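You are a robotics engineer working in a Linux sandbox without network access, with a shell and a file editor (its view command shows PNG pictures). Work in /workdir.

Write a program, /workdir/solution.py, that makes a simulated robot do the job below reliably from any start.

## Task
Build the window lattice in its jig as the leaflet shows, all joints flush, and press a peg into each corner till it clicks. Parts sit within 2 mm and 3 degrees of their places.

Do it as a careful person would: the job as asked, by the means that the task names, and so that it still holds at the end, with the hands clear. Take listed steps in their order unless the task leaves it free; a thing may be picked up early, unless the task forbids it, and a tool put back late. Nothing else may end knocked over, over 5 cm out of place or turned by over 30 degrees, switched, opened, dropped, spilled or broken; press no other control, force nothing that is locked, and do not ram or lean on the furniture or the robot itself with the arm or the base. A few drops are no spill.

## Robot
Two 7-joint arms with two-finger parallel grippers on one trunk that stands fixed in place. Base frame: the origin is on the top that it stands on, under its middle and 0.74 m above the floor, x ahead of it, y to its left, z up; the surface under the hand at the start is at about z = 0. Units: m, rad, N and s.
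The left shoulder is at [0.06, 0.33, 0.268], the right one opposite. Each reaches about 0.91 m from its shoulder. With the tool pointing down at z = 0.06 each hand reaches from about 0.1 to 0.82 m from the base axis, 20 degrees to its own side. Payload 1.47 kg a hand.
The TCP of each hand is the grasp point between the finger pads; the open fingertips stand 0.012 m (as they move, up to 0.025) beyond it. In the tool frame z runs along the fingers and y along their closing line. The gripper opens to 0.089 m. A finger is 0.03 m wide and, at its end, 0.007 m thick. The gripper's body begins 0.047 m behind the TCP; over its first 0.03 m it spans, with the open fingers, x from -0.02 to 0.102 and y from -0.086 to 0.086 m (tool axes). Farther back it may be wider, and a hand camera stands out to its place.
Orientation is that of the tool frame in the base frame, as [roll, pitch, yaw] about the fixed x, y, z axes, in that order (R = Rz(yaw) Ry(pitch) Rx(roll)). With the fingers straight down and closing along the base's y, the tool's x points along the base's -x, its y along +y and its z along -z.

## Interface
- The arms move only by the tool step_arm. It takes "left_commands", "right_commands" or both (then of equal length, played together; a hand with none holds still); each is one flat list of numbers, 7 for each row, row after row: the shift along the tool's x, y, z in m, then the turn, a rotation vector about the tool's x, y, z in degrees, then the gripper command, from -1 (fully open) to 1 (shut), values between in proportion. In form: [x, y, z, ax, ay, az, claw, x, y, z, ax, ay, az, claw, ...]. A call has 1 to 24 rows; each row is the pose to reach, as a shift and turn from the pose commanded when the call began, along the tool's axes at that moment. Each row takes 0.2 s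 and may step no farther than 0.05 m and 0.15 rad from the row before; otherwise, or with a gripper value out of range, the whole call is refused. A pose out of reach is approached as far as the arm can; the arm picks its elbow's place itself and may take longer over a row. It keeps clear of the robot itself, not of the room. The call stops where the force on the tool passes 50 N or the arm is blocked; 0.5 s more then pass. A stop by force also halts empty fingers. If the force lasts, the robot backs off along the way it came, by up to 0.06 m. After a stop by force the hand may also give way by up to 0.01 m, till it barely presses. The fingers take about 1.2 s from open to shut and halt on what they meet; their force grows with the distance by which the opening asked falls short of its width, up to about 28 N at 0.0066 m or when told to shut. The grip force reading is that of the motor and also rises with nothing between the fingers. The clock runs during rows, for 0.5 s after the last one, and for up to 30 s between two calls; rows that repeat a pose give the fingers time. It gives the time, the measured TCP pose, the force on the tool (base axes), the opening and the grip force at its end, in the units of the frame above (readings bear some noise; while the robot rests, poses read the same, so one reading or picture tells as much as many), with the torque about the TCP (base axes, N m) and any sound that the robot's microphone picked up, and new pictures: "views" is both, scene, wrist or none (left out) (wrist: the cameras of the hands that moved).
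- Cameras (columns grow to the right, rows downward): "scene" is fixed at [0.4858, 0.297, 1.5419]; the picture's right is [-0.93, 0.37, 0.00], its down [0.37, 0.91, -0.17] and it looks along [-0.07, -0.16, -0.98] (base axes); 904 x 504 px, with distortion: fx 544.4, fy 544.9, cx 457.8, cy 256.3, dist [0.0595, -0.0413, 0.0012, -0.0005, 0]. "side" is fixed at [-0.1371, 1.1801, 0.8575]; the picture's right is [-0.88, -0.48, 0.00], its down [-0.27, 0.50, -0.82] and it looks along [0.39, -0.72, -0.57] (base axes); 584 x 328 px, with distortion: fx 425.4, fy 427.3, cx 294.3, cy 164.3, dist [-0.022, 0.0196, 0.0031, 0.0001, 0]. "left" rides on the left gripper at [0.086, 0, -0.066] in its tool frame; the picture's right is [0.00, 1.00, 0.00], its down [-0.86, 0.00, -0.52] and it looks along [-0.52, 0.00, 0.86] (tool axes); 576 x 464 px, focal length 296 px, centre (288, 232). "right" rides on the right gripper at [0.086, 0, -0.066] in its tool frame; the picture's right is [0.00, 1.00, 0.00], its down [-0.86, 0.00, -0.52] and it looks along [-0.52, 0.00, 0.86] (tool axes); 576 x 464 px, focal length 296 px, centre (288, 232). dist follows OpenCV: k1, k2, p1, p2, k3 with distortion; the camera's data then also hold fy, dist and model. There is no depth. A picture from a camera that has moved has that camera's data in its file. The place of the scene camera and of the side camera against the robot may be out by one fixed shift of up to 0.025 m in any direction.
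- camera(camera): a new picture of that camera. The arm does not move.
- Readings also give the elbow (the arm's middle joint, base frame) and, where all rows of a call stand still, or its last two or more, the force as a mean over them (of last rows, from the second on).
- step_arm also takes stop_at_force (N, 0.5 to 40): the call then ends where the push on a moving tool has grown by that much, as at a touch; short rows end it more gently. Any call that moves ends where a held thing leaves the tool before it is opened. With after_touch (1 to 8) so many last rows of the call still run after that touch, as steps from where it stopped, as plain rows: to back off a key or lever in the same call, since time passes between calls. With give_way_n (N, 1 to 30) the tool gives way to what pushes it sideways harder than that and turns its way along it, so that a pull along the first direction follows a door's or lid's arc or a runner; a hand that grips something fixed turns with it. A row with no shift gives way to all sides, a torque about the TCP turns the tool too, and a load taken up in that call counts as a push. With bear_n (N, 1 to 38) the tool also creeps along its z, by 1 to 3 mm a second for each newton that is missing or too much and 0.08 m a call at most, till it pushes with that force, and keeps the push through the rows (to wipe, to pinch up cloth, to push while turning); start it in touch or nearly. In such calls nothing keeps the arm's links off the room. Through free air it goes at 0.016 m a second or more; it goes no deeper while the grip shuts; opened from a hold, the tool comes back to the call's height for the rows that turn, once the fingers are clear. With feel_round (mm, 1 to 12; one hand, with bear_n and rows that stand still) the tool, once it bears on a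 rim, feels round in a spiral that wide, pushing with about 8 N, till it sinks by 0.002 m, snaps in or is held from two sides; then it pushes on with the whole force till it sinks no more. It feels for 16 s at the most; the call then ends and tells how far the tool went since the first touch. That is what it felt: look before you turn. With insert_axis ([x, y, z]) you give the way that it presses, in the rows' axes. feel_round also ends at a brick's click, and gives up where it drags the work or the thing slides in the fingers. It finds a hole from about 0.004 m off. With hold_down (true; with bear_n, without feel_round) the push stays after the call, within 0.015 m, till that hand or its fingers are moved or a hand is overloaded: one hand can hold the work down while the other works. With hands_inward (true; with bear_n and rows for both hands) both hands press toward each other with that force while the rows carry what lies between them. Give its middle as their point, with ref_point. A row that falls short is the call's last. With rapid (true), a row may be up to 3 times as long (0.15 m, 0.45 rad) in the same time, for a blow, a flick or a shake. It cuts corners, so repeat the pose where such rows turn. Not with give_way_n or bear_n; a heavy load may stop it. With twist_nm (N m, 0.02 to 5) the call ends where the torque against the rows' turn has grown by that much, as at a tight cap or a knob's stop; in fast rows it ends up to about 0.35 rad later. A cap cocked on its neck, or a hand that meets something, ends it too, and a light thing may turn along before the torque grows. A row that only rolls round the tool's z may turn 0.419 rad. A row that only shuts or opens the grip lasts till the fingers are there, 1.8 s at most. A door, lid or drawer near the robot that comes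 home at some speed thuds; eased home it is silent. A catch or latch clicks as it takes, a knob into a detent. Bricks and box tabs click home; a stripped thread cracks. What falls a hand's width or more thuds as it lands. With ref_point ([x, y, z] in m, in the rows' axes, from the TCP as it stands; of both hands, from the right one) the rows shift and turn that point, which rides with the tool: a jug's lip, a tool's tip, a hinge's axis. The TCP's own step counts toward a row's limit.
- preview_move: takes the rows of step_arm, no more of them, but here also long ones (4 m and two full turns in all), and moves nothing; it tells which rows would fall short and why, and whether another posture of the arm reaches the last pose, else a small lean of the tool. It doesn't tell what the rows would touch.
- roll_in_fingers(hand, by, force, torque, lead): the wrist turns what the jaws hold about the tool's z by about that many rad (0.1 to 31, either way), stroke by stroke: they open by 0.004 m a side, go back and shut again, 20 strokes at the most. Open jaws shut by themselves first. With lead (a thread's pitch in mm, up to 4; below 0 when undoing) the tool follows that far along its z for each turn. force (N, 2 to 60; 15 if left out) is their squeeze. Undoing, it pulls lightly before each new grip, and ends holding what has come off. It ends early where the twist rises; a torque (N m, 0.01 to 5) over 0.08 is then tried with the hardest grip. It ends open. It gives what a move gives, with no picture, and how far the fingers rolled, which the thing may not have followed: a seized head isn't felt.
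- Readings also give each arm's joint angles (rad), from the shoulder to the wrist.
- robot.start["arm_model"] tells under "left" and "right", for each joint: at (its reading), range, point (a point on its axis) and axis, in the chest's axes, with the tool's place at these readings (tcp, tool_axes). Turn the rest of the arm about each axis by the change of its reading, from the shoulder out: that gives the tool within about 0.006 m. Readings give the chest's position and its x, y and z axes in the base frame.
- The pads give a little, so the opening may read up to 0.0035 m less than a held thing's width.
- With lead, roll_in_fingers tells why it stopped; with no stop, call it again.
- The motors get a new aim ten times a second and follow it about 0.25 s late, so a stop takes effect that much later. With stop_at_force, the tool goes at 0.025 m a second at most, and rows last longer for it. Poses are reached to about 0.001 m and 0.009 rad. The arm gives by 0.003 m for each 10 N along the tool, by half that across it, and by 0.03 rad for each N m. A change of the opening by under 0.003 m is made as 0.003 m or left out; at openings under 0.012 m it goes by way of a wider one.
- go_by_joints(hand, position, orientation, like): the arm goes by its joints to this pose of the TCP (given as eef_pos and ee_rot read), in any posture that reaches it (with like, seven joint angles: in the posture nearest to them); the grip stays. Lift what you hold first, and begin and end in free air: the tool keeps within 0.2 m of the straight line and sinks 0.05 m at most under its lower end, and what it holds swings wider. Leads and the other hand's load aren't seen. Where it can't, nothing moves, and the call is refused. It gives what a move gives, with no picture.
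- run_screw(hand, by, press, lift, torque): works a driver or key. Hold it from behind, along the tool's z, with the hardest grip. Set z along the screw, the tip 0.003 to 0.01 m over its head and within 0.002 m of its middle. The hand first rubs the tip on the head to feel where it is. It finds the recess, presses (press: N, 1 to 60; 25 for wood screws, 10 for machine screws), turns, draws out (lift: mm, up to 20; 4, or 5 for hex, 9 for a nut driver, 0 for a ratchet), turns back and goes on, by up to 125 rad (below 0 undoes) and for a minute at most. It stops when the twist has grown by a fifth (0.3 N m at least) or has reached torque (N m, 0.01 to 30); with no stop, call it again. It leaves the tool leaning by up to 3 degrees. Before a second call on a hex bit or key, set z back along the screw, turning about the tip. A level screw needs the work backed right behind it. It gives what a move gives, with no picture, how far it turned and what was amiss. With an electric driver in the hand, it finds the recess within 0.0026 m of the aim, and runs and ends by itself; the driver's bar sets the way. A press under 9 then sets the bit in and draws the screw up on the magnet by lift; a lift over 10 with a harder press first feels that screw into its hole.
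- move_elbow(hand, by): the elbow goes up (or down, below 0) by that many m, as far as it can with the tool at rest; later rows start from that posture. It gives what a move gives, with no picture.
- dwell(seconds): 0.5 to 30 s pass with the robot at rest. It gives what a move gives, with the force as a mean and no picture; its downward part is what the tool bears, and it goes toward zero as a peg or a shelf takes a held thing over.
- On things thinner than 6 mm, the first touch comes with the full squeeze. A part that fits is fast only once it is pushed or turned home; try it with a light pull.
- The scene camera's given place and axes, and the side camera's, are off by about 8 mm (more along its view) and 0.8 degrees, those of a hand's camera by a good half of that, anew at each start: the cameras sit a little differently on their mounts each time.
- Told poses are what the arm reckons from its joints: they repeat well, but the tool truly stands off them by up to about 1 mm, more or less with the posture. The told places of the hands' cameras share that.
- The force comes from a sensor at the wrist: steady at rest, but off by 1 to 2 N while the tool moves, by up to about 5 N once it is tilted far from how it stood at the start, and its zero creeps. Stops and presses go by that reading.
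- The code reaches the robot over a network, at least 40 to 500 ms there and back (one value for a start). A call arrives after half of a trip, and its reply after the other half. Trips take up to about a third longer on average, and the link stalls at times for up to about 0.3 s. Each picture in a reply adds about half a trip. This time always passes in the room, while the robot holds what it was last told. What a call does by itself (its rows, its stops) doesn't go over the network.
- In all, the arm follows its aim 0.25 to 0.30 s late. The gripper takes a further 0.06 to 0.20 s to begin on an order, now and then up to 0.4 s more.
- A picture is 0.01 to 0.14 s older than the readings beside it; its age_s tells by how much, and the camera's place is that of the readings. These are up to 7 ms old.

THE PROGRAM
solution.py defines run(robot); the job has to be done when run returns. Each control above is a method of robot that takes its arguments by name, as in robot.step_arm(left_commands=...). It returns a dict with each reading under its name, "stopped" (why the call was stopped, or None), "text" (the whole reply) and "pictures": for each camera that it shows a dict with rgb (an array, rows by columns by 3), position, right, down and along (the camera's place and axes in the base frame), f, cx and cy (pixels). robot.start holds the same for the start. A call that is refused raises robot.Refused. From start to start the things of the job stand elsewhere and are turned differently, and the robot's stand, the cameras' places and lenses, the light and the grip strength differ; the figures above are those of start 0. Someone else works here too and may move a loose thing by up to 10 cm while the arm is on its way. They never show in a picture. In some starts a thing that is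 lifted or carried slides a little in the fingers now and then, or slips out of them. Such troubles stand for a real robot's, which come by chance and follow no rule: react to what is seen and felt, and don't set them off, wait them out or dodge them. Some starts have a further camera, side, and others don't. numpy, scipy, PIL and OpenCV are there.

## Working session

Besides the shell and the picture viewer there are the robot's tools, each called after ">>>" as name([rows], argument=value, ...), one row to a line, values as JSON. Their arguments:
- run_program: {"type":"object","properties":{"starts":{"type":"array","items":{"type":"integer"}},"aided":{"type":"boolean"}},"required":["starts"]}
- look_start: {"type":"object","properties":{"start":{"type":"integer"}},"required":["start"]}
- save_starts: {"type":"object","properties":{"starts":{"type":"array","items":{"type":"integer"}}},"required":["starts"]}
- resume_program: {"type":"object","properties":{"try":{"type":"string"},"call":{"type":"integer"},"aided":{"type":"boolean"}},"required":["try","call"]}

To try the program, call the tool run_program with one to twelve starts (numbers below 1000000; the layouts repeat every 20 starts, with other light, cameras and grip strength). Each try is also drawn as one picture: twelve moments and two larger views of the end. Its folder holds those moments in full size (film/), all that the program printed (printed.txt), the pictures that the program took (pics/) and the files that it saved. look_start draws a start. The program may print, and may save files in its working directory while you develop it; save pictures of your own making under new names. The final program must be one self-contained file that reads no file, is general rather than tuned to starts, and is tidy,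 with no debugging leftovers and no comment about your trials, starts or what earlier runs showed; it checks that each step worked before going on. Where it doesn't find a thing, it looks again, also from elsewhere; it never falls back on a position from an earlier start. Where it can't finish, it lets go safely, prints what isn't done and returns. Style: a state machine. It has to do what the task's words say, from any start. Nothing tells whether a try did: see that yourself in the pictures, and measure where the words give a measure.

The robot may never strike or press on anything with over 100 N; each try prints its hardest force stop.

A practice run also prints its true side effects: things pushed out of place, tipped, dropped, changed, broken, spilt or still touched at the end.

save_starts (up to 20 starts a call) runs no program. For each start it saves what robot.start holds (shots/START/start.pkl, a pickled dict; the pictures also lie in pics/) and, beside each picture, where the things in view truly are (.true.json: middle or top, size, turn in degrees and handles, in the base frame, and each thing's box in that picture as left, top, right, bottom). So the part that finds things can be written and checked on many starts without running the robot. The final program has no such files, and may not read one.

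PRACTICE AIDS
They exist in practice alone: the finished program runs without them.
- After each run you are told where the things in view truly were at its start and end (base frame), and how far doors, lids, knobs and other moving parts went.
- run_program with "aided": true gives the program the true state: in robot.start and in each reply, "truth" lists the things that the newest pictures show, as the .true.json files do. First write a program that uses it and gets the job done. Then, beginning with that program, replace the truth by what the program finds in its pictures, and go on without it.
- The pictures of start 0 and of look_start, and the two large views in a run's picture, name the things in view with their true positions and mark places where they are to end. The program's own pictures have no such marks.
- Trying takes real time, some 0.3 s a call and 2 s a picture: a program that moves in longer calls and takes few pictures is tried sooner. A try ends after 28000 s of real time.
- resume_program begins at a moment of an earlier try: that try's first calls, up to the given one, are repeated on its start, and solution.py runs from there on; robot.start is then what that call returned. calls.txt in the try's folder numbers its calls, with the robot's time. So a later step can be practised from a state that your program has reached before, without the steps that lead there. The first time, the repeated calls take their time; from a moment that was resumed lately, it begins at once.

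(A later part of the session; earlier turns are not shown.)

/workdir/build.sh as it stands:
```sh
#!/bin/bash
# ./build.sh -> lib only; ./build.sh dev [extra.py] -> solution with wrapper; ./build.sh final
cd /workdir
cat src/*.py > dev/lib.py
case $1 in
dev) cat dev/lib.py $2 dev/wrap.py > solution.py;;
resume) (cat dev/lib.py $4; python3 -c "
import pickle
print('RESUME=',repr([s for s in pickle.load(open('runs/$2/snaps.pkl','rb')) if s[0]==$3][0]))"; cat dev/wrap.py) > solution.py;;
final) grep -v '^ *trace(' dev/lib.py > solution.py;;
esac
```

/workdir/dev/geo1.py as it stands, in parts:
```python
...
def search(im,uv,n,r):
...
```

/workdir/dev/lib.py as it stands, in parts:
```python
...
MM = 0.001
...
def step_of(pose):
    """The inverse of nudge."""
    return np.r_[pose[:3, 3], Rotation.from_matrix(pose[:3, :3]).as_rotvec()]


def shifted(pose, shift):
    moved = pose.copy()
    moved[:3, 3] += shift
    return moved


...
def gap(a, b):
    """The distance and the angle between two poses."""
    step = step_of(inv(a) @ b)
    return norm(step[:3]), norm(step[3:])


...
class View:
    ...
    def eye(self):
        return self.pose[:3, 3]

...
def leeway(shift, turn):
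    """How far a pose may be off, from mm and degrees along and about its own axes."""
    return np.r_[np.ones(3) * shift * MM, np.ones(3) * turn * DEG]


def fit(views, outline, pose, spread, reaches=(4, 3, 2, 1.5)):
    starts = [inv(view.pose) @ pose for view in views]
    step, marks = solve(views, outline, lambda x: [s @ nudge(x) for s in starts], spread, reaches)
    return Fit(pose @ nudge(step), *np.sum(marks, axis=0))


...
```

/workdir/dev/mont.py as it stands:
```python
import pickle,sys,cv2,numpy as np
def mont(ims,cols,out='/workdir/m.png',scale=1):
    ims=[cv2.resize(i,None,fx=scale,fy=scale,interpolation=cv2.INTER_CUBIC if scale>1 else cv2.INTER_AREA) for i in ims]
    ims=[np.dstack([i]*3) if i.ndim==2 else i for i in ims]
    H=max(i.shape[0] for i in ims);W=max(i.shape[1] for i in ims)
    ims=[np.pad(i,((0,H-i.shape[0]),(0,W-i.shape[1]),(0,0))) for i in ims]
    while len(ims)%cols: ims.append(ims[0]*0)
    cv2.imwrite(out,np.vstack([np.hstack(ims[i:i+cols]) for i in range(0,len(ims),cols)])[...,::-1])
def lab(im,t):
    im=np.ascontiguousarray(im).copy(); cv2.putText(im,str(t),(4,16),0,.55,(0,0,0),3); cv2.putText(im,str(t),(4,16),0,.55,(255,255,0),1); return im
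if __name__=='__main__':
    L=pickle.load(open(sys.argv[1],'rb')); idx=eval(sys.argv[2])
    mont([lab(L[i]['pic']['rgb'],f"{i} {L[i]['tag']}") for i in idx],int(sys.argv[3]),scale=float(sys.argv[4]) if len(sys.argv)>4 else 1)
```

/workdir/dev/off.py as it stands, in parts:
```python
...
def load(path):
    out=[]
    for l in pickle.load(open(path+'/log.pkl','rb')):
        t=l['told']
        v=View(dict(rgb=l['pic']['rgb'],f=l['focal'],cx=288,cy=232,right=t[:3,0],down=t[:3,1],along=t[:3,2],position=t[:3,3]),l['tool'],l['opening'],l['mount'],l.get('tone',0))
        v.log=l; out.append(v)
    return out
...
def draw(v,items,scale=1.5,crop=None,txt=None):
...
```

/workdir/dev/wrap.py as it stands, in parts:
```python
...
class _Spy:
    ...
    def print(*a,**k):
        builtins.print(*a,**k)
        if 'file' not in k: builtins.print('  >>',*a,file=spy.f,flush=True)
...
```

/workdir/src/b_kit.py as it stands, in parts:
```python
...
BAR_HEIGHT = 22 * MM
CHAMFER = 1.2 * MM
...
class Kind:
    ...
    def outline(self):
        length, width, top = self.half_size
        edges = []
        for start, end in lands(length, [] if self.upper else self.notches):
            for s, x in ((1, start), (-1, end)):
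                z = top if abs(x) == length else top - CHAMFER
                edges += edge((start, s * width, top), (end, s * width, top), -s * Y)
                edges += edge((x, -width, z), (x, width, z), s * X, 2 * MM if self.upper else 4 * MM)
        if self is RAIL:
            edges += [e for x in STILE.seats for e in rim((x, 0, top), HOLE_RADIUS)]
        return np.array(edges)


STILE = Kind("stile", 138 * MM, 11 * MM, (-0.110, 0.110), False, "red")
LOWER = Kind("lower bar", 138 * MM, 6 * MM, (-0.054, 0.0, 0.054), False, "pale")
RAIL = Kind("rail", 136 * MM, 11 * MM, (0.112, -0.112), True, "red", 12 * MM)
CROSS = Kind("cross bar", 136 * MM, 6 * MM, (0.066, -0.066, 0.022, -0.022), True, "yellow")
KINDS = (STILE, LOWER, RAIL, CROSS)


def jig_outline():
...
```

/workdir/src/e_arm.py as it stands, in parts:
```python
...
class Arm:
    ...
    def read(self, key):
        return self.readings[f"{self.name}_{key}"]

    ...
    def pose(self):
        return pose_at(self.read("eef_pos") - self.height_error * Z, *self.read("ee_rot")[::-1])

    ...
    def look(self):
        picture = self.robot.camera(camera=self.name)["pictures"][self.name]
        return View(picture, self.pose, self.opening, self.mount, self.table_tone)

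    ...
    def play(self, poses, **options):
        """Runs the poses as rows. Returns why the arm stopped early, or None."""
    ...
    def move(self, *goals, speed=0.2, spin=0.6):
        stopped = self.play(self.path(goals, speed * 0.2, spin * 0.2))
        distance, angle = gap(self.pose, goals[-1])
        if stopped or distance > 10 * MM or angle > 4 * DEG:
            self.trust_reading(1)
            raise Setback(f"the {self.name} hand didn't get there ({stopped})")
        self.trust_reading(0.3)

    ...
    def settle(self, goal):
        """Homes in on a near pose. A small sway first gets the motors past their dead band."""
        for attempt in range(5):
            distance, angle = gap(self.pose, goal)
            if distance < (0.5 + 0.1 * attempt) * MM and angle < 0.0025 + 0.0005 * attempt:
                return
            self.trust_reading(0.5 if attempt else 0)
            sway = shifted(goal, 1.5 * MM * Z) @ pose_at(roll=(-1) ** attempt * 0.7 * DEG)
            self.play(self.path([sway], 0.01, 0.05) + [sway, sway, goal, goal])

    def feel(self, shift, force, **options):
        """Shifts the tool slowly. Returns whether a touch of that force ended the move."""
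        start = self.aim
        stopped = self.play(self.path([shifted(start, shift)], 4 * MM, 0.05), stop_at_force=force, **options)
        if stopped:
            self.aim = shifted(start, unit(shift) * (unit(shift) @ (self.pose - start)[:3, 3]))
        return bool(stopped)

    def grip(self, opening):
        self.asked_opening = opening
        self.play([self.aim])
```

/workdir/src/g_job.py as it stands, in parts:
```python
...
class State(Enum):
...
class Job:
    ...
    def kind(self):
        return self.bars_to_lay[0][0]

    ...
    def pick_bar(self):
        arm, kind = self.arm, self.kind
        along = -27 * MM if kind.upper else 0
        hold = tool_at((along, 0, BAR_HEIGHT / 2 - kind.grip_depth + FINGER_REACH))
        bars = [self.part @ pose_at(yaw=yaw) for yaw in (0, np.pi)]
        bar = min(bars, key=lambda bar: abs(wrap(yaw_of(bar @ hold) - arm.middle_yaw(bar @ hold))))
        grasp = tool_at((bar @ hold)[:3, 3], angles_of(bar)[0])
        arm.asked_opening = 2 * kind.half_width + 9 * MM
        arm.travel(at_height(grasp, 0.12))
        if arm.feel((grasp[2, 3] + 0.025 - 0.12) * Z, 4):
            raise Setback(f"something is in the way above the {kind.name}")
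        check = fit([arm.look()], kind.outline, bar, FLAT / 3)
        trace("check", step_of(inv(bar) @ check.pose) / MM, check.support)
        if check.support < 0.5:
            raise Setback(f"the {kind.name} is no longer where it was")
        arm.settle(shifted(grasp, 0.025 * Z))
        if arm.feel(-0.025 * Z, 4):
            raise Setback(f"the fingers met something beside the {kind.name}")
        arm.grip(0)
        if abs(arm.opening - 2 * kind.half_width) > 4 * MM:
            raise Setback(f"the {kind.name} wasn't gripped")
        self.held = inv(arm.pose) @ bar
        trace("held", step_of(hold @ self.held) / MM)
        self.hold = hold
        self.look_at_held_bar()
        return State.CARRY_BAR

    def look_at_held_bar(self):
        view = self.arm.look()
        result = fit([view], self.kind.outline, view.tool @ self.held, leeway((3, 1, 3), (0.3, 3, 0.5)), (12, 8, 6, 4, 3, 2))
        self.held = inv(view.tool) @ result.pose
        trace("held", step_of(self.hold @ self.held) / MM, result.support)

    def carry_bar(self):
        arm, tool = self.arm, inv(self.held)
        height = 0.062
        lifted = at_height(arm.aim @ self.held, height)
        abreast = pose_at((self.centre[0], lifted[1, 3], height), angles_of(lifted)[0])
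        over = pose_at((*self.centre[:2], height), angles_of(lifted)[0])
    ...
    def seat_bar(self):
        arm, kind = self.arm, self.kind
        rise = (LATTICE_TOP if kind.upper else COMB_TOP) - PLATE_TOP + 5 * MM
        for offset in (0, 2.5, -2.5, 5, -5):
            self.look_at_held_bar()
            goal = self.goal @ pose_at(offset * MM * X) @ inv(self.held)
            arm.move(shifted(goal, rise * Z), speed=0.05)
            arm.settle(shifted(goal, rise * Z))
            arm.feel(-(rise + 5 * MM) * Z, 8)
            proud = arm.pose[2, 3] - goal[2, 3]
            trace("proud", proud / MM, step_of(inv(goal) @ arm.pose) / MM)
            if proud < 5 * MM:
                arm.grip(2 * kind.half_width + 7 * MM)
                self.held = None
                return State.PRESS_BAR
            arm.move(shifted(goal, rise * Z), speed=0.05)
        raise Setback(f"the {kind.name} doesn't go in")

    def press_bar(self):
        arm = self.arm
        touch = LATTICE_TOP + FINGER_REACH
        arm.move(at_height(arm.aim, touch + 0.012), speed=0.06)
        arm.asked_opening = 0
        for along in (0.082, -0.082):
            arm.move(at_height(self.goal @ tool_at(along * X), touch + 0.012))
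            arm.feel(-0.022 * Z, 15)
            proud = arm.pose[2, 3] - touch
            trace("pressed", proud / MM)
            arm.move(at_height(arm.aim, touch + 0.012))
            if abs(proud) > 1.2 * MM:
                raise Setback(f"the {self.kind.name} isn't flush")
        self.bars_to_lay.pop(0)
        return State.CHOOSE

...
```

```bash
cd /workdir; python3 - <<'E'
p='src/g_job.py'; s=open(p).read()
a=s.index("        for offset in (0, 2.5, -2.5, 5, -5):"); b=s.index("    def press_bar")
s=s[:a]+'''        self.look_at_held_bar()
        goal = self.goal @ inv(self.held)
        arm.move(shifted(goal, rise * Z), speed=0.05)
        arm.settle(shifted(goal, rise * Z))
        arm.feel(-(rise + 3 * MM) * Z, 7)
        trace("proud", step_of(inv(goal) @ arm.pose) / MM)
        if arm.pose[2, 3] - goal[2, 3] > 2.5 * MM:
            arm.play([arm.aim] * 2, bear_n=10, feel_round=6)
            trace("felt", step_of(inv(goal) @ arm.pose) / MM)
        arm.grip(2 * kind.half_width + 7 * MM)
        self.held = None
        return State.PRESS_BAR

'''+s[b:]
s=s.replace('''        result = fit([view], self.kind.outline, view.tool @ self.held, leeway((3, 1, 3), (0.3, 3, 0.5)), (12, 8, 6, 4, 3, 2))''','''        result = fit([view], self.kind.outline_from, view.tool @ self.held, leeway((3, 1, 3), (0.3, 3, 0.5)), (12, 8, 6, 4, 3, 2))''')
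s=s.replace("fit([arm.look()], kind.outline, bar","fit([arm.look()], kind.outline_from, bar")
open(p,'w').write(s)
p='src/b_kit.py'; s=open(p).read()
s=s.replace('''        return np.array(edges)


STILE''','''        return np.array(edges)

    def outline_from(self, eye):
        """The outline without the notches' edges that their chamfers hide from the eye."""
        points = self.outline[:, 0]
        sight = abs(eye - points)
        return self.outline[(points[:, 2] > BAR_HEIGHT / 2 - CHAMFER / 2) | (sight[:, 0] < sight[:, 2])]


STILE''')
open(p,'w').write(s)
p='src/e_arm.py'; s=open(p).read()
s=s.replace('''        for attempt in range(5):
            distance, angle = gap(self.pose, goal)
            if distance < (0.5 + 0.1 * attempt) * MM and angle < 0.0025 + 0.0005 * attempt:''','''        for attempt in range(3):
            distance, angle = gap(self.pose, goal)
            if distance < (0.6 + 0.1 * attempt) * MM and angle < 0.004 + 0.001 * attempt:''')
open(p,'w').write(s)
E
./build.sh dev
```

```text
(no output)
```

>>> run_program(starts=[2,3,4,5,6,7,8,9], aided=true)

```text
start 2: the program ran to its end; ended at 191 s after 107 calls; force stops 0; side effects: none; picture: runs/010_start2/film.png
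truly, at the start (base frame, m): lattice stile middle [0.283, 0.153, 0.011], turned -179.0 degrees; lower lattice bar middle [0.324, 0.27, 0.011], turned 0.0 degrees; lower lattice bar middle [0.392, 0.315, 0.011], turned -2.0 degrees; lower lattice bar middle [0.335, 0.36, 0.011], turned 2.0 degrees; lattice stile middle [0.328, 0.212, 0.011], turned 3.0 degrees; lattice rail middle [0.304, -0.209, 0.011], turned -8.0 degrees; cross lattice bar middle [0.375, -0.322, 0.011], turned -2.0 degrees; cross lattice bar middle [0.385, -0.374, 0.011], turned -1.0 degrees; cross lattice bar middle [0.385, -0.415, 0.011], turned -1.0 degrees; cross lattice bar middle [0.291, -0.478, 0.011], turned -6.0 degrees; lattice rail middle [0.506, -0.279, 0.011], turned -177.0 degrees; corner peg middle [0.162, 0.333, 0.008], turned 126.0 degrees; corner peg middle [0.509, 0.41, 0.008], turned 112.0 degrees; corner peg middle [0.604, 0.384, 0.008], turned 104.0 degrees; corner peg middle [0.27, 0.493, 0.008], turned 61.0 degrees; peg stand middle [0.373, 0.402, 0.011], turned -90.0 degrees
truly, at the end (base frame, m): lattice stile middle [0.373, -0.14, 0.023], turned 0.0 degrees; lower lattice bar middle [0.324, 0.27, 0.011], turned 0.0 degrees; lower lattice bar middle [0.392, 0.315, 0.011], turned -2.0 degrees; lower lattice bar middle [0.335, 0.36, 0.011], turned 2.0 degrees; lattice stile middle [0.372, -0.132, 0.045], turned 179.0 degrees; lattice rail middle [0.304, -0.209, 0.011], turned -8.0 degrees; cross lattice bar middle [0.375, -0.322, 0.011], turned -2.0 degrees; cross lattice bar middle [0.385, -0.374, 0.011], turned -1.0 degrees; cross lattice bar middle [0.385, -0.415, 0.011], turned -1.0 degrees; cross lattice bar middle [0.291, -0.478, 0.011], turned -6.0 degrees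; lattice rail middle [0.506, -0.279, 0.011], turned -177.0 degrees; corner peg middle [0.162, 0.333, 0.008], turned 126.0 degrees; corner peg middle [0.509, 0.41, 0.008], turned 112.0 degrees; corner peg middle [0.604, 0.384, 0.008], turned 104.0 degrees; corner peg middle [0.27, 0.493, 0.008], turned 61.0 degrees; slat blank middle [0.334, -0.542, 0.066], turned -90.0 degrees
PRESS_BAR: the left hand didn't get there (None)
PRESS_BAR: the left hand didn't get there (None)
FIND_BAR: no stile was found
left to lay: 11

start 3: the program ran to its end; ended at 322 s after 186 calls; force stops 0; side effects: none; picture: runs/010_start3/film.png
truly, at the start (base frame, m): lattice stile middle [0.383, 0.155, 0.011], turned -5.0 degrees; lower lattice bar middle [0.398, 0.246, 0.011], turned 1.0 degrees; lower lattice bar middle [0.41, 0.292, 0.011], turned 178.0 degrees; lower lattice bar middle [0.415, 0.343, 0.011], turned -6.0 degrees; lattice stile middle [0.325, 0.208, 0.011], turned 0.0 degrees; lattice rail middle [0.357, -0.218, 0.011], turned 1.0 degrees; cross lattice bar middle [0.294, -0.328, 0.011], turned -1.0 degrees; cross lattice bar middle [0.365, -0.37, 0.011], turned 3.0 degrees; cross lattice bar middle [0.371, -0.409, 0.011], turned 1.0 degrees; cross lattice bar middle [0.393, -0.464, 0.011], turned 7.0 degrees; lattice rail middle [0.353, -0.271, 0.011], turned 0.0 degrees; corner peg middle [0.216, 0.365, 0.008], turned 128.0 degrees; corner peg middle [0.111, 0.186, 0.008], turned -66.0 degrees; corner peg middle [0.446, 0.505, 0.008], turned -69.0 degrees; corner peg middle [0.197, 0.416, 0.008], turned -26.0 degrees; leaflet middle [0.641, 0.007, 0.133], turned -91.0 degrees
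truly, at the end (base frame, m): lattice stile middle [0.373, -0.14, 0.023], turned 180.0 degrees; lower lattice bar middle [0.373, -0.084, 0.023], turned -180.0 degrees; lower lattice bar middle [0.411, -0.111, 0.028], turned -2.0 degrees; lower lattice bar middle [0.375, -0.087, 0.045], turned 180.0 degrees; lattice stile middle [0.373, 0.08, 0.023], turned 0.0 degrees; lattice rail middle [0.357, -0.218, 0.011], turned 1.0 degrees; cross lattice bar middle [0.294, -0.328, 0.011], turned -1.0 degrees; cross lattice bar middle [0.365, -0.37, 0.011], turned 3.0 degrees; cross lattice bar middle [0.371, -0.409, 0.011], turned 1.0 degrees; cross lattice bar middle [0.393, -0.464, 0.011], turned 7.0 degrees; lattice rail middle [0.353, -0.271, 0.011], turned 0.0 degrees; corner peg middle [0.216, 0.365, 0.008], turned 128.0 degrees; corner peg middle [0.111, 0.186, 0.008], turned -66.0 degrees; corner peg middle [0.446, 0.505, 0.008], turned -69.0 degrees; corner peg middle [0.197, 0.416, 0.008], turned -26.0 degrees; slat blank middle [0.334, -0.542, 0.066], turned -90.0 degrees
PICK_BAR: the stile is no longer where it was
PRESS_BAR: the left hand didn't get there (None)
PRESS_BAR: the lower bar isn't flush
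SEAT_BAR: the left hand didn't get there (None)
left to lay: 9

start 4: the program ran to its end; ended at 144 s after 115 calls; force stops 0; side effects: none; picture: runs/010_start4/film.png
truly, at the start (base frame, m): lattice stile middle [0.306, 0.099, 0.011], turned -1.0 degrees; lower lattice bar middle [0.324, 0.201, 0.011], turned -3.0 degrees; lower lattice bar middle [0.289, 0.247, 0.011], turned 2.0 degrees; lower lattice bar middle [0.341, 0.288, 0.011], turned -3.0 degrees; lattice stile middle [0.286, 0.152, 0.011], turned 3.0 degrees; lattice rail middle [0.329, -0.275, 0.011], turned -2.0 degrees; cross lattice bar middle [0.316, -0.362, 0.011], turned -3.0 degrees; cross lattice bar middle [0.295, -0.4, 0.011], turned 0.0 degrees; cross lattice bar middle [0.238, -0.441, 0.011], turned -4.0 degrees; cross lattice bar middle [0.342, -0.499, 0.011], turned 8.0 degrees; lattice rail middle [0.319, -0.32, 0.011], turned 0.0 degrees; corner peg middle [0.209, 0.412, 0.008], turned -67.0 degrees; corner peg middle [0.508, 0.377, 0.008], turned 4.0 degrees; corner peg middle [0.229, 0.337, 0.023], turned 36.0 degrees; corner peg middle [0.435, 0.356, 0.008], turned -137.0 degrees; leaflet middle [0.589, -0.094, 0.133], turned -92.0 degrees
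truly, at the end (base frame, m): lattice stile middle [0.324, 0.079, 0.02], turned -21.0 degrees; lower lattice bar middle [0.324, 0.201, 0.011], turned -3.0 degrees; lower lattice bar middle [0.289, 0.247, 0.011], turned 2.0 degrees; lower lattice bar middle [0.341, 0.288, 0.011], turned -3.0 degrees; lattice stile middle [0.323, -0.19, 0.023], turned 180.0 degrees; lattice rail middle [0.329, -0.275, 0.011], turned -2.0 degrees; cross lattice bar middle [0.316, -0.362, 0.011], turned -3.0 degrees; cross lattice bar middle [0.295, -0.4, 0.011], turned 0.0 degrees; cross lattice bar middle [0.238, -0.441, 0.011], turned -4.0 degrees; cross lattice bar middle [0.342, -0.499, 0.011], turned 8.0 degrees; lattice rail middle [0.319, -0.32, 0.011], turned 0.0 degrees; corner peg middle [0.209, 0.412, 0.008], turned -67.0 degrees; corner peg middle [0.508, 0.377, 0.008], turned 4.0 degrees; corner peg middle [0.229, 0.337, 0.023], turned 36.0 degrees; corner peg middle [0.435, 0.356, 0.008], turned -137.0 degrees; slat blank middle [0.332, -0.592, 0.066], turned -90.0 degrees
CARRY_BAR: the left hand didn't get there (stopped in row 11 (left hand): the held thing left the tool; the commanded pose is now the measured one)
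FIND_BAR: the stile is no longer where it was
FIND_BAR: the stile is no longer where it was
FIND_BAR: the stile is no longer where it was
left to lay: 10

start 5: the program ran to its end; ended at 691 s after 366 calls; force stops 0; side effects: none; picture: runs/010_start5/film.png
truly, at the start (base frame, m): lattice stile middle [0.37, 0.261, 0.011], turned 0.0 degrees; lower lattice bar middle [0.391, 0.351, 0.011], turned -179.0 degrees; lower lattice bar middle [0.31, 0.422, 0.011], turned 1.0 degrees; lower lattice bar middle [0.398, 0.454, 0.011], turned 0.0 degrees; lattice stile middle [0.374, 0.308, 0.011], turned -3.0 degrees; lattice rail middle [0.307, -0.127, 0.011], turned -5.0 degrees; cross lattice bar middle [0.38, -0.216, 0.011], turned -2.0 degrees; cross lattice bar middle [0.412, -0.272, 0.011], turned -1.0 degrees; cross lattice bar middle [0.378, -0.318, 0.011], turned 0.0 degrees; cross lattice bar middle [0.351, -0.388, 0.011], turned 3.0 degrees; lattice rail middle [0.431, -0.178, 0.011], turned -179.0 degrees; corner peg middle [0.497, 0.569, 0.008], turned 164.0 degrees; corner peg middle [0.536, 0.415, 0.008], turned 29.0 degrees; corner peg middle [0.313, 0.22, 0.007], turned 110.0 degrees; corner peg middle [0.247, 0.51, 0.008], turned -30.0 degrees; peg stand middle [0.373, 0.502, 0.011], turned -90.0 degrees
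truly, at the end (base frame, m): lattice stile middle [0.373, -0.04, 0.023], turned 180.0 degrees; lower lattice bar middle [0.373, 0.016, 0.023], turned 0.0 degrees; lower lattice bar middle [0.373, 0.07, 0.023], turned 0.0 degrees; lower lattice bar middle [0.373, 0.124, 0.023], turned 0.0 degrees; lattice stile middle [0.373, 0.18, 0.023], turned 0.0 degrees; lattice rail middle [0.485, 0.07, 0.023], turned 90.0 degrees; cross lattice bar middle [0.439, 0.07, 0.023], turned 90.0 degrees; cross lattice bar middle [0.307, 0.07, 0.023], turned 90.0 degrees; cross lattice bar middle [0.395, 0.07, 0.023], turned 90.0 degrees; cross lattice bar middle [0.351, -0.388, 0.011], turned 3.0 degrees; lattice rail middle [0.261, 0.07, 0.023], turned -90.0 degrees; corner peg middle [0.497, 0.569, 0.008], turned 164.0 degrees; corner peg middle [0.536, 0.415, 0.008], turned 29.0 degrees; corner peg middle [0.313, 0.22, 0.007], turned 110.0 degrees; corner peg middle [0.247, 0.51, 0.008], turned -30.0 degrees; slat blank middle [0.334, -0.442, 0.066], turned -90.0 degrees
PICK_BAR: something is in the way above the cross bar
PICK_BAR: something is in the way above the cross bar
PICK_BAR: something is in the way above the cross bar
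left to lay: 1

start 6: the program ran to its end; ended at 482 s after 255 calls; force stops 0; side effects: none; picture: runs/010_start6/film.png
truly, at the start (base frame, m): lattice stile middle [0.366, 0.265, 0.011], turned -178.0 degrees; lower lattice bar middle [0.367, 0.357, 0.011], turned -1.0 degrees; lower lattice bar middle [0.396, 0.395, 0.011], turned -3.0 degrees; lower lattice bar middle [0.334, 0.45, 0.011], turned 0.0 degrees; lattice stile middle [0.376, 0.312, 0.011], turned 0.0 degrees; lattice rail middle [0.329, -0.113, 0.011], turned 4.0 degrees; cross lattice bar middle [0.331, -0.217, 0.011], turned 174.0 degrees; cross lattice bar middle [0.361, -0.266, 0.011], turned -3.0 degrees; cross lattice bar middle [0.314, -0.319, 0.011], turned 2.0 degrees; cross lattice bar middle [0.447, -0.36, 0.011], turned 177.0 degrees; lattice rail middle [0.369, -0.17, 0.011], turned 0.0 degrees; corner peg middle [0.362, 0.578, 0.008], turned 157.0 degrees; corner peg middle [0.483, 0.5, 0.008], turned -71.0 degrees; corner peg middle [0.588, 0.505, 0.008], turned -88.0 degrees; corner peg middle [0.163, 0.505, 0.008], turned -59.0 degrees; peg stand middle [0.373, 0.502, 0.011], turned -90.0 degrees
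truly, at the end (base frame, m): lattice stile middle [0.373, -0.04, 0.023], turned 0.0 degrees; lower lattice bar middle [0.373, 0.016, 0.023], turned 0.0 degrees; lower lattice bar middle [0.373, 0.07, 0.023], turned 0.0 degrees; lower lattice bar middle [0.373, 0.124, 0.023], turned 0.0 degrees; lattice stile middle [0.373, 0.18, 0.023], turned 0.0 degrees; lattice rail middle [0.485, 0.07, 0.023], turned 90.0 degrees; cross lattice bar middle [0.331, -0.217, 0.011], turned 174.0 degrees; cross lattice bar middle [0.361, -0.266, 0.011], turned -3.0 degrees; cross lattice bar middle [0.314, -0.319, 0.011], turned 2.0 degrees; cross lattice bar middle [0.447, -0.36, 0.011], turned 177.0 degrees; lattice rail middle [0.493, 0.069, 0.045], turned 90.0 degrees; corner peg middle [0.362, 0.578, 0.008], turned 157.0 degrees; corner peg middle [0.483, 0.5, 0.008], turned -71.0 degrees; corner peg middle [0.588, 0.505, 0.008], turned -88.0 degrees; corner peg middle [0.163, 0.505, 0.008], turned -59.0 degrees; slat blank middle [0.334, -0.442, 0.066], turned -90.0 degrees
PRESS_BAR: the right hand didn't get there (None)
PRESS_BAR: the right hand didn't get there (None)
FIND_BAR: no rail was found
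left to lay: 6

start 7: the program ran to its end; ended at 726 s after 352 calls; force stops 0; side effects: none; picture: runs/010_start7/film.png
truly, at the start (base frame, m): lattice stile middle [0.385, 0.151, 0.011], turned -1.0 degrees; lower lattice bar middle [0.377, 0.259, 0.011], turned 0.0 degrees; lower lattice bar middle [0.54, 0.51, 0.011], turned 174.0 degrees; lower lattice bar middle [0.332, 0.349, 0.011], turned -1.0 degrees; lattice stile middle [0.387, 0.215, 0.011], turned -4.0 degrees; lattice rail middle [0.369, -0.207, 0.011], turned 0.0 degrees; cross lattice bar middle [0.406, -0.309, 0.011], turned 0.0 degrees; cross lattice bar middle [0.469, -0.352, 0.011], turned -2.0 degrees; cross lattice bar middle [0.384, -0.406, 0.011], turned -7.0 degrees; cross lattice bar middle [0.455, -0.472, 0.011], turned 5.0 degrees; lattice rail middle [0.37, -0.247, 0.011], turned -1.0 degrees; corner peg middle [0.568, 0.254, 0.008], turned 80.0 degrees; corner peg middle [0.35, 0.303, 0.008], turned -119.0 degrees; corner peg middle [0.585, 0.307, 0.008], turned 29.0 degrees; corner peg middle [0.173, 0.292, 0.008], turned 38.0 degrees; leaflet middle [0.639, -0.03, 0.133], turned -90.0 degrees
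truly, at the end (base frame, m): lattice stile middle [0.373, -0.14, 0.023], turned 180.0 degrees; lower lattice bar middle [0.373, -0.084, 0.023], turned -180.0 degrees; lower lattice bar middle [0.373, 0.024, 0.023], turned -180.0 degrees; lower lattice bar middle [0.373, -0.03, 0.023], turned -180.0 degrees; lattice stile middle [0.373, 0.08, 0.023], turned 0.0 degrees; lattice rail middle [0.485, -0.03, 0.023], turned 90.0 degrees; cross lattice bar middle [0.439, -0.03, 0.023], turned 90.0 degrees; cross lattice bar middle [0.307, -0.03, 0.023], turned 90.0 degrees; cross lattice bar middle [0.395, -0.03, 0.023], turned 90.0 degrees; cross lattice bar middle [0.351, -0.03, 0.023], turned 90.0 degrees; lattice rail middle [0.261, -0.03, 0.023], turned 90.0 degrees; corner peg middle [0.568, 0.254, 0.008], turned 80.0 degrees; corner peg middle [0.35, 0.303, 0.008], turned -119.0 degrees; corner peg middle [0.585, 0.307, 0.008], turned 29.0 degrees; corner peg middle [0.173, 0.292, 0.008], turned 38.0 degrees; slat blank middle [0.334, -0.542, 0.066], turned -90.0 degrees
left to lay: 0

start 8: the program ran to its end; ended at 327 s after 168 calls; force stops 0; side effects: none; picture: runs/010_start8/film.png
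truly, at the start (base frame, m): lattice stile middle [0.345, 0.249, 0.011], turned 3.0 degrees; lower lattice bar middle [0.447, 0.373, 0.011], turned 2.0 degrees; lower lattice bar middle [0.461, 0.578, 0.011], turned 165.0 degrees; lower lattice bar middle [0.209, 0.424, 0.011], turned 174.0 degrees; lattice stile middle [0.291, 0.311, 0.011], turned 177.0 degrees; lattice rail middle [0.355, -0.115, 0.011], turned 4.0 degrees; cross lattice bar middle [0.373, -0.228, 0.011], turned 0.0 degrees; cross lattice bar middle [0.369, -0.263, 0.011], turned 0.0 degrees; cross lattice bar middle [0.461, -0.304, 0.011], turned -180.0 degrees; cross lattice bar middle [0.459, -0.375, 0.011], turned -7.0 degrees; lattice rail middle [0.357, -0.182, 0.011], turned -2.0 degrees; corner peg middle [0.461, 0.43, 0.008], turned -151.0 degrees; corner peg middle [0.596, 0.432, 0.008], turned -46.0 degrees; corner peg middle [0.245, 0.56, 0.008], turned 55.0 degrees; corner peg middle [0.505, 0.307, 0.008], turned 32.0 degrees; leaflet middle [0.641, 0.106, 0.133], turned -88.0 degrees
truly, at the end (base frame, m): lattice stile middle [0.373, -0.04, 0.023], turned -180.0 degrees; lower lattice bar middle [0.373, 0.016, 0.023], turned -180.0 degrees; lower lattice bar middle [0.461, 0.578, 0.011], turned 165.0 degrees; lower lattice bar middle [0.373, 0.07, 0.023], turned -180.0 degrees; lattice stile middle [0.373, 0.18, 0.023], turned -180.0 degrees; lattice rail middle [0.355, -0.115, 0.011], turned 4.0 degrees; cross lattice bar middle [0.373, -0.228, 0.011], turned 0.0 degrees; cross lattice bar middle [0.369, -0.263, 0.011], turned 0.0 degrees; cross lattice bar middle [0.461, -0.304, 0.011], turned -180.0 degrees; cross lattice bar middle [0.459, -0.375, 0.011], turned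 -7.0 degrees; lattice rail middle [0.357, -0.182, 0.011], turned -2.0 degrees; corner peg middle [0.461, 0.43, 0.008], turned -151.0 degrees; corner peg middle [0.596, 0.432, 0.008], turned -46.0 degrees; corner peg middle [0.245, 0.56, 0.008], turned 55.0 degrees; corner peg middle [0.505, 0.307, 0.008], turned 32.0 degrees; slat blank middle [0.334, -0.442, 0.066], turned -90.0 degrees
PRESS_BAR: the left hand didn't get there (None)
FIND_BAR: the lower bar is no longer where it was
FIND_BAR: the lower bar is no longer where it was
left to lay: 8

start 9: the program ran to its end; ended at 73 s after 48 calls; force stops 0; side effects: none; picture: runs/010_start9/film.png
truly, at the start (base frame, m): lattice stile middle [0.152, 0.189, 0.011], turned 2.0 degrees; lower lattice bar middle [0.322, 0.313, 0.011], turned 0.0 degrees; lower lattice bar middle [0.326, 0.357, 0.011], turned 5.0 degrees; lower lattice bar middle [0.285, 0.409, 0.011], turned 2.0 degrees; lattice stile middle [0.327, 0.265, 0.011], turned -2.0 degrees; lattice rail middle [0.206, -0.168, 0.011], turned -6.0 degrees; cross lattice bar middle [0.328, -0.281, 0.011], turned -1.0 degrees; cross lattice bar middle [0.304, -0.322, 0.011], turned 2.0 degrees; cross lattice bar middle [0.293, -0.366, 0.011], turned -3.0 degrees; cross lattice bar middle [0.32, -0.423, 0.011], turned -6.0 degrees; lattice rail middle [0.317, -0.231, 0.011], turned -1.0 degrees; corner peg middle [0.506, 0.462, 0.008], turned 21.0 degrees; corner peg middle [0.201, 0.46, 0.008], turned -167.0 degrees; corner peg middle [0.2, 0.534, 0.008], turned -105.0 degrees; corner peg middle [0.346, 0.529, 0.008], turned 53.0 degrees; peg stand middle [0.323, 0.452, 0.011], turned -90.0 degrees
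truly, at the end (base frame, m): lattice stile middle [0.152, 0.189, 0.011], turned 2.0 degrees; lower lattice bar middle [0.322, 0.313, 0.011], turned 0.0 degrees; lower lattice bar middle [0.326, 0.357, 0.011], turned 5.0 degrees; lower lattice bar middle [0.285, 0.409, 0.011], turned 2.0 degrees; lattice stile middle [0.327, 0.265, 0.011], turned -2.0 degrees; lattice rail middle [0.206, -0.168, 0.011], turned -6.0 degrees; cross lattice bar middle [0.328, -0.281, 0.011], turned -1.0 degrees; cross lattice bar middle [0.304, -0.322, 0.011], turned 2.0 degrees; cross lattice bar middle [0.293, -0.366, 0.011], turned -3.0 degrees; cross lattice bar middle [0.32, -0.423, 0.011], turned -6.0 degrees; lattice rail middle [0.317, -0.231, 0.011], turned -1.0 degrees; corner peg middle [0.506, 0.462, 0.008], turned 21.0 degrees; corner peg middle [0.201, 0.46, 0.008], turned -167.0 degrees; corner peg middle [0.2, 0.534, 0.008], turned -105.0 degrees; slat blank middle [0.332, -0.492, 0.066], turned -90.0 degrees; slat blank middle [0.38, -0.492, 0.066], turned -90.0 degrees
PICK_BAR: the stile wasn't gripped
RECOVER: the left hand didn't get there (None)
```

```bash
cd /workdir; cat > why.sh <<'E'
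#!/bin/bash
# why.sh RUN [lines before] [which setbacks]
echo "== $1"; grep -v -E 'preview_move every|STATE' runs/$1/trace.txt | grep -B${2:-4} -m${3:-1} '>>' | sed 's/, / /g;s/  */ /g' | cut -c1-${4:-230}
E
chmod +x why.sh; for s in 2 3 6 8 9 5; do ./why.sh 010_start$s 4 $([ $s = 3 -o $s = 9 ] && echo 2 || echo 1); done; ./why.sh 010_start4 3
```

```text
== 010_start2
55 seat_bar l 104.5 [373.5 -140.3 38.4] [3.4 -1.4 0.1] F [0.6 1.0 8.2] [-0.05 0.01 -1.07] w 0.0236 27.8 q [0.6 0.6 0.4 1.8 -0.4 0.8 -1.8] {'bear_n': 10 'feel_round': 6} the left tool went since the first touch: [0.0002 0.0003 -0.0
 .. felt [ 0.15 0.58 3.97 -3.64 -24.9 -60.03]
56 grip<seat_bar l 106.0 [373.3 -140.3 38.3] [3.2 -1.5 0.1] F [0.1 -0.2 0.1] [0.02 0.01 0.0] w 0.0292 0.0 q [0.6 0.6 0.4 1.8 -0.4 0.8 -1.8] 
57 move<press_bar l 107.2 [372.0 -138.2 54.2] [5.1 -1.0 0.8] F [0.5 0.1 0.3] [-0.03 0.06 -0.01] w 0.0292 0.1 q [0.6 0.6 0.4 1.8 -0.4 0.8 -1.8] 
 >> PRESS_BAR: the left hand didn't get there (None)
== 010_start3
69 move<travel<pick_bar l 107.6 [325.9 206.9 120.4] [-179.9 -0.1 0.0] F [0.0 0.0 0.1] [0.01 0.0 0.01] w 0.0313 0.1 q [-0.0 -0.5 0.5 2.8 0.3 0.8 0.2] 
70 feel<pick_bar l 111.7 [326.3 207.2 54.3] [-179.9 -0.1 0.0] F [0.0 0.0 0.3] [0.02 -0.01 0.02] w 0.0313 0.0 q [-0.0 -0.3 0.5 2.9 0.3 0.5 0.2] {'stop_at_force': 4} 
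71 look<pick_bar camera left view 16
 .. check [ 0. 0.35 0. -0. 0. -0.3 ] 0.01
 >> PICK_BAR: the stile is no longer where it was
--
122 seat_bar l 207.2 [374.8 -84.7 39.3] [-2.5 3.8 0.7] F [-6.8 11.3 12.8] [0.2 0.0 0.92] w 0.0133 27.7 q [0.4 0.6 0.6 2.0 -0.4 0.8 -2.0] {'bear_n': 10 'feel_round': 6} the left tool went since the first touch: [0.0009 -0.0004 -0.0
 .. felt [ -0.27 -0.74 -1.85 -15.71 18.88 45.25]
123 grip<seat_bar l 208.7 [374.9 -84.4 39.3] [-2.7 3.8 0.6] F [0.2 -0.2 0.3] [0.05 0.03 0.02] w 0.0183 0.0 q [0.4 0.6 0.6 2.0 -0.4 0.8 -2.0] 
124 move<press_bar l 209.9 [375.3 -90.1 60.9] [-4.5 3.7 0.2] F [0.1 -0.2 0.2] [0.06 0.03 -0.01] w 0.0183 0.1 q [0.3 0.5 0.6 2.0 -0.3 0.8 -2.1] 
 >> PRESS_BAR: the left hand didn't get there (None)
== 010_start6
206 seat_bar r 396.4 [485.0 95.5 46.6] [-88.7 0.5 0.4] F [6.7 12.3 2.6] [-0.14 0.06 -0.85] w 0.0223 27.9 q [0.6 0.7 0.2 1.7 -0.2 0.8 -0.7] {'bear_n': 10 'feel_round': 6} the right tool went since the first touch: [-0.0009 -0.002 0
 .. felt [ -1.92 -0.55 -0.35 -7.88 7.94 -23.51]
207 grip<seat_bar r 398.0 [485.0 95.4 46.4] [-88.7 0.4 0.3] F [0.2 -0.2 -0.1] [0.04 0.05 0.01] w 0.0293 0.1 q [0.6 0.7 0.2 1.7 -0.2 0.8 -0.7] 
208 move<press_bar r 399.0 [483.3 91.1 46.9] [-87.2 0.5 0.0] F [1.8 4.7 -0.3] [0.16 -0.02 -0.06] w 0.0288 0.1 q [0.6 0.7 0.2 1.7 -0.2 0.8 -0.7] 
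 >> PRESS_BAR: the right hand didn't get there (None)
== 010_start8
140 seat_bar l 291.3 [371.6 69.9 42.2] [-177.7 1.1 -0.5] F [6.8 8.2 8.9] [0.13 -0.09 -0.78] w 0.0133 24.0 q [2.4 -1.0 -1.7 2.4 -1.2 1.1 1.6] {'bear_n': 10 'feel_round': 6} the left tool went since the first touch: [-0.0005 -0.0001
 .. felt [ -0.24 0.21 0.91 11.4 17.02 -41.54]
141 grip<seat_bar l 293.0 [371.5 70.0 42.1] [-177.8 1.1 -0.5] F [-0.3 -0.1 0.3] [0.02 -0.05 -0.01] w 0.0185 0.1 q [2.4 -1.0 -1.7 2.4 -1.2 1.1 1.6] 
142 move<press_bar l 294.3 [366.3 66.7 61.5] [-176.8 0.5 -0.2] F [-0.3 -0.1 0.3] [0.01 -0.04 -0.02] w 0.0185 0.1 q [2.4 -1.0 -1.6 2.4 -1.2 1.1 1.6] 
 >> PRESS_BAR: the left hand didn't get there (None)
== 010_start9
 .. check [ 0.25 -0.03 -0.09 0. 0.18 1.66] 0.9
44 settle<pick_bar l 67.8 [151.4 189.2 54.9] [1.9 0.1 -0.0] F [-0.2 0.1 -0.1] [0.0 -0.03 0.01] w 0.0312 0.1 q [1.8 -2.0 -1.5 3.2 -1.4 2.0 -1.3] 
45 feel<pick_bar l 68.9 [152.4 189.3 52.8] [1.9 0.1 0.1] F [-0.2 -0.1 0.0] [0.02 -0.02 0.01] w 0.0312 0.1 q [1.8 -2.0 -1.5 3.2 -1.5 2.0 -1.3] {'stop_at_force': 4} left hand out of reach approached as far as the arm can: row 2 (row
46 grip<pick_bar l 70.5 [152.4 189.3 52.8] [1.9 0.1 0.1] F [-0.1 -0.2 0.0] [0.02 -0.02 0.0] w 0.0 21.7 q [1.8 -2.0 -1.5 3.2 -1.5 2.0 -1.3] 
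 >> PICK_BAR: the stile wasn't gripped
47 look<recover camera left view 12
48 move<recover l 73.1 [151.9 188.7 203.3] [1.9 0.1 -0.0] F [-0.3 0.0 -0.1] [0.0 -0.05 0.0] w 0.0 21.5 q [2.1 -1.7 -0.7 2.8 -0.7 1.9 -1.2] 
 >> RECOVER: the left hand didn't get there (None)
== 010_start5
 .. fine [ 350.24 -387.96 10.9 ] [ 3.53 0.01 -0.02] 0.83
332 can_reach<travel<pick_bar preview_move every row is in reach
333 move<travel<pick_bar r 636.4 [376.6 -386.3 119.7] [-176.5 -0.1 -0.1] F [-0.1 0.6 0.1] [-0.12 0.0 -0.01] w 0.0207 0.0 q [-1.9 1.3 1.9 2.6 -1.2 1.5 0.7] 
334 feel<pick_bar r 639.1 [377.5 -386.0 91.3] [-176.4 -0.0 0.1] F [0.0 1.1 1.6] [-0.22 0.0 0.0] w 0.0207 0.3 q [-1.9 1.3 1.8 2.6 -1.3 1.5 0.7] {'stop_at_force': 4} stopped in row 9 (right hand): force
 >> PICK_BAR: something is in the way above the cross bar
== 010_start4
46 look<look_at_held_bar<pick_bar camera left view 12
 .. held [ 0.42 0.17 -0.56 -1.41 0.65 0.2 ] 0.92
47 move<carry_bar l 64.4 [322.9 41.5 81.2] [144.1 -0.2 -0.1] F [0.4 -0.3 0.2] [0.04 0.06 0.0] w 0.0 19.2 q [0.8 0.0 0.0 2.5 -0.0 0.6 0.2] stopped in row 11 (left hand): the held thing left the tool
 >> CARRY_BAR: the left hand didn't get there (stopped in row 11 (left hand): the held thing left the tool; the commanded pose is now the measured one)
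```

```bash
cd /workdir; for s in 2 3 4 5 6 7 8; do echo -n "$s: "; grep -E '\.\. (proud|felt)' runs/010_start$s/trace.txt | tr -d '[]' | awk '{printf "%s%s ", ($2=="felt"?"->":""), -$5}'; echo; done; grep -E '^[0-9]+ move<(travel|carry).* r ' runs/010_start5/trace.txt | sed -E 's/ F .* q / /; s/, / /g; s/move<(travel<)?//' | head -34; python3 -c "
import pickle,numpy as np
m=pickle.load(open('shots/0/start.pkl','rb'))['arm_model']['left']
print(m['range']); print(np.round(m['point'],3).tolist(), m['tcp'])"
```

```text
2: 6.63 ->-3.97 17.68 ->17.38 
3: 3.77 ->-0.53 -0.14 8.32 ->1.85 18.87 ->18.25 
4: -0.92 
5: -0.35 5.02 ->0 7.93 ->2.4 -1.89 -0.51 0.38 -0.06 0.23 0.27 0.07 
6: 1.28 6.93 ->1.76 4.19 ->2.22 0.07 3.03 ->-1.37 19.05 ->0.35 22.12 ->21.69 
7: 8.84 ->3.56 0 7.4 ->-1.3 8.02 ->2.52 -1.18 0.72 0.3 0.77 0.58 0.79 0.83 
8: 3.48 ->-2.72 0.55 9.35 ->4.08 4.59 ->-0.91 
4 find_jig r 6.9 [377.6 20.7 208.5] [0.0 20.1 0.0] [0.9 0.2 -0.2 1.8 0.3 1.4 -2.5]  
7 find_jig r 11.9 [369.0 63.0 208.5] [-89.9 20.1 0.1] [0.9 -0.0 -0.1 2.2 0.4 0.7 -1.0]  
10 find_jig r 16.9 [353.2 160.5 214.2] [179.9 15.2 -0.2] [1.2 0.3 -0.1 1.8 -0.3 1.0 1.2]  
13 find_jig r 20.1 [353.0 -19.4 214.2] [179.8 14.8 -0.1] [1.1 -0.2 -0.2 2.4 -0.3 0.9 1.1]  
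18 use<find_jig r 29.8 [349.9 -315.5 355.9] [-90.1 22.1 -0.1] [1.1 -1.1 -0.7 2.2 -0.3 1.6 -1.1]  
184 find_bar r 349.1 [350.1 -315.2 355.8] [-90.1 22.1 -0.1] [1.0 -1.0 -0.7 2.2 -0.3 1.6 -1.1]  
188 find_bar r 353.7 [305.7 -126.7 169.9] [-94.7 10.0 -0.1] [1.2 -0.6 -0.6 2.7 -0.3 0.9 -0.6]  
191 pick_bar r 358.9 [333.9 -128.6 120.0] [175.0 -0.1 -0.2] [0.9 -0.3 -0.2 2.7 -0.1 0.8 0.8]  
198 carry_bar r 374.9 [390.7 76.9 84.9] [-156.7 -0.1 -0.0] [1.0 0.4 -0.1 2.0 0.1 0.8 0.4]  
199 carry_bar r 379.2 [483.9 97.5 84.7] [-90.1 -0.0 0.1] [0.7 0.6 0.1 1.6 -0.0 0.9 -0.8]  
213 find_bar r 403.7 [349.3 -314.7 357.0] [-89.9 21.9 -0.1] [0.3 -0.7 -0.4 2.3 0.1 1.5 -1.6]  
216 find_bar r 407.5 [430.1 -178.2 169.7] [-89.2 9.9 -0.0] [0.5 -0.2 -0.2 2.4 0.2 0.8 -1.4]  
219 pick_bar r 412.7 [458.7 -177.6 120.2] [-179.3 -0.1 0.1] [0.3 0.0 0.1 2.4 -0.0 0.8 0.4]  
225 carry_bar r 426.8 [395.3 76.0 85.4] [-162.6 0.1 0.0] [0.6 0.4 0.3 2.0 -0.2 0.8 0.7]  
226 carry_bar r 431.4 [260.4 97.4 85.6] [-90.1 0.2 0.1] [0.5 0.3 0.6 2.2 -0.2 0.7 -0.3]  
240 find_bar r 455.9 [350.1 -315.5 356.5] [-90.0 21.8 0.1] [0.2 -0.7 -0.3 2.3 0.2 1.5 -1.6]  
243 find_bar r 459.7 [378.9 -216.3 169.6] [-92.2 9.9 -0.1] [0.3 -0.4 -0.1 2.6 0.2 0.9 -1.4]  
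246 pick_bar r 464.9 [407.5 -217.0 120.3] [177.9 -0.0 -0.2] [-0.0 -0.2 0.3 2.6 0.1 0.7 0.3]  
253 carry_bar r 480.9 [392.5 76.2 80.0] [-160.6 0.2 -0.1] [0.3 0.4 0.6 2.0 -0.3 0.8 0.8]  
254 carry_bar r 485.0 [438.0 96.6 79.7] [-90.2 0.2 -0.3] [0.2 0.7 0.8 1.8 -0.5 0.9 -0.4]  
269 find_bar r 513.0 [349.1 -313.9 356.4] [-89.6 21.8 0.4] [-0.3 -0.6 0.0 2.2 0.4 1.6 -1.9]  
272 find_bar r 516.5 [410.6 -271.0 169.6] [-91.0 10.2 -0.0] [-0.3 -0.3 0.3 2.5 0.4 0.9 -1.7]  
275 pick_bar r 521.9 [438.2 -271.9 119.9] [179.3 0.1 -0.0] [-0.6 -0.2 0.8 2.5 0.2 0.8 0.0]  
281 carry_bar r 537.0 [398.6 70.1 80.0] [179.4 0.4 0.0] [0.1 0.6 0.9 2.0 -0.6 0.9 1.3]  
282 carry_bar r 541.8 [305.5 94.9 80.5] [-89.9 0.4 -0.1] [-0.1 0.7 1.2 2.1 -0.8 0.9 0.0]  
297 find_bar r 570.4 [350.1 -315.1 354.7] [-89.9 22.2 0.0] [-1.7 1.4 2.4 2.2 -0.6 1.8 -0.7]  
300 find_bar r 574.0 [376.8 -318.1 168.4] [-90.5 10.3 0.0] [-1.7 1.5 2.0 2.6 -1.0 1.6 -0.7]  
303 pick_bar r 579.2 [404.8 -318.2 118.0] [179.8 -0.3 -0.0] [-1.7 1.0 1.8 2.5 -1.0 1.3 0.8]  
310 carry_bar r 595.2 [399.1 47.1 79.7] [179.8 0.1 -0.0] [-0.3 0.9 1.3 2.0 -1.0 1.1 1.5]  
311 carry_bar r 599.7 [393.5 96.5 79.8] [-90.1 0.0 -0.1] [-0.2 1.1 1.4 1.8 -1.2 1.3 0.0]  
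327 find_bar r 627.7 [350.6 -314.5 357.2] [-90.1 21.8 -0.0] [-1.5 1.6 2.5 2.2 -0.7 1.9 -0.5]  
330 find_bar r 631.2 [349.2 -387.5 170.0] [-86.3 10.2 0.0] [-1.9 1.7 2.1 2.5 -1.1 1.9 -0.9]  
333 pick_bar r 636.4 [376.6 -386.3 119.7] [-176.5 -0.1 -0.1] [-1.9 1.3 1.9 2.6 -1.2 1.5 0.7]  
339 find_bar r 647.4 [351.0 -314.6 356.3] [-90.3 21.8 -0.2] [-1.5 1.5 2.4 2.2 -0.7 1.9 -0.6]  
[[-3.05433, 3.05433], [-2.02458, 2.05949], [-3.05433, 3.05433], [-0.05236, 3.15905], [-3.05433, 3.05433], [-1.65806, 3.10669], [-3.05433, 3.05433]]
[[0.06, 0.33, 0.0], [0.06, 0.33, 0.0], [-0.015, 0.388, 0.277], [0.032, 0.37, 0.294], [0.349, 0.231, 0.238], [0.349, 0.231, 0.238], [0.418, 0.199, 0.141]] [0.418, 0.1987, -0.0092]
```

```bash
cd /workdir; python3 - <<'E'
import re,glob,numpy as np
np.set_printoptions(suppress=True,precision=1)
for d in sorted(glob.glob('runs/010*')):
    L=open(d+'/trace.txt').read().split('\n'); out=[]; prev=None
    for i,l in enumerate(L):
        if '.. held' in l:
            v=np.array(re.search(r'\[(.*)\]',l)[1].split(),float)
            if 'seat_bar' in L[i-1]: out.append((v-prev)[[0,2,4]].round(1).tolist())
            prev=v
    print(d[-6:],out)
E
cat > dev/t5.py <<'E'
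from off import *
A=load('runs/010_start4');B=load('runs/010_start8')
mont([draw(v,[],1) for v in (A[-5],A[-4],B[-5],B[-4])],4,scale=.75)
E
python3 dev/t5.py; tail -32 runs/010_start8/trace.txt | grep '\.\.'
```

```text
start2 [[-0.1, -0.3, 4.8], [-0.0, -0.1, 2.1]]
start3 [[-0.2, 0.0, 2.4], [-0.1, -0.0, 3.6], [0.2, 3.5, -47.3], [-0.0, 0.5, -4.3], [0.3, 4.4, -51.6]]
start4 [[0.4, -0.9, 19.4]]
start5 [[-0.4, -0.4, 7.2], [-0.1, -0.0, 3.8], [0.1, 0.8, -45.4], [-0.1, -0.2, 2.8], [-0.3, -0.5, 8.9], [-0.5, -6.8, 81.8], [0.1, 0.2, 0.8], [-0.0, -0.0, 5.8], [0.0, 0.3, 3.9], [-0.0, 0.3, 1.0]]
start6 [[-1.0, 1.1, -11.1], [-0.6, 2.0, -23.2], [1.2, 2.7, -28.9], [-0.2, -0.9, 13.0], [-0.2, -0.2, 8.0], [-0.0, 0.0, 0.2], [-0.1, -0.4, 4.2]]
start7 [[-0.2, 4.6, -52.0], [0.6, -0.3, 2.7], [-0.2, -0.9, 13.6], [-0.2, -0.3, 7.5], [-0.3, -0.5, 6.7], [0.3, 0.4, -3.5], [0.2, 0.1, -0.6], [0.0, 0.3, -0.5], [0.0, -0.2, 3.0], [0.0, 0.1, 1.1], [0.0, 0.1, 2.1]]
start8 [[-0.3, -0.3, 2.1], [-0.2, 0.0, 3.3], [0.3, 4.1, -53.6], [-0.2, 0.1, 2.1]]
start9 []
  .. fine [418.13 589.17  11.07] [-14.39  -0.01   0.02] 0.38
  .. STATE RECOVER @151
  .. STATE FIND_BAR @154
  .. lower bar [348.55 209.52  11.  ] [ 0.2  0.  -0. ] 0.12 pale
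  .. lower bar [417.48 588.86  10.99] [-14.46  -0.     0.01] 0.55 pale
  .. lower bar [327.98 662.53  10.98] [-0.2   0.    0.01] 0.12 None
  .. lower bar [419.89 491.53  10.96] [ 0.35 -0.    0.  ] 0.14 None
  .. fine [418.29 589.16  11.02] [-14.39  -0.     0.02] 0.36
  .. STATE RECOVER @160
  .. STATE FINISH @163
```

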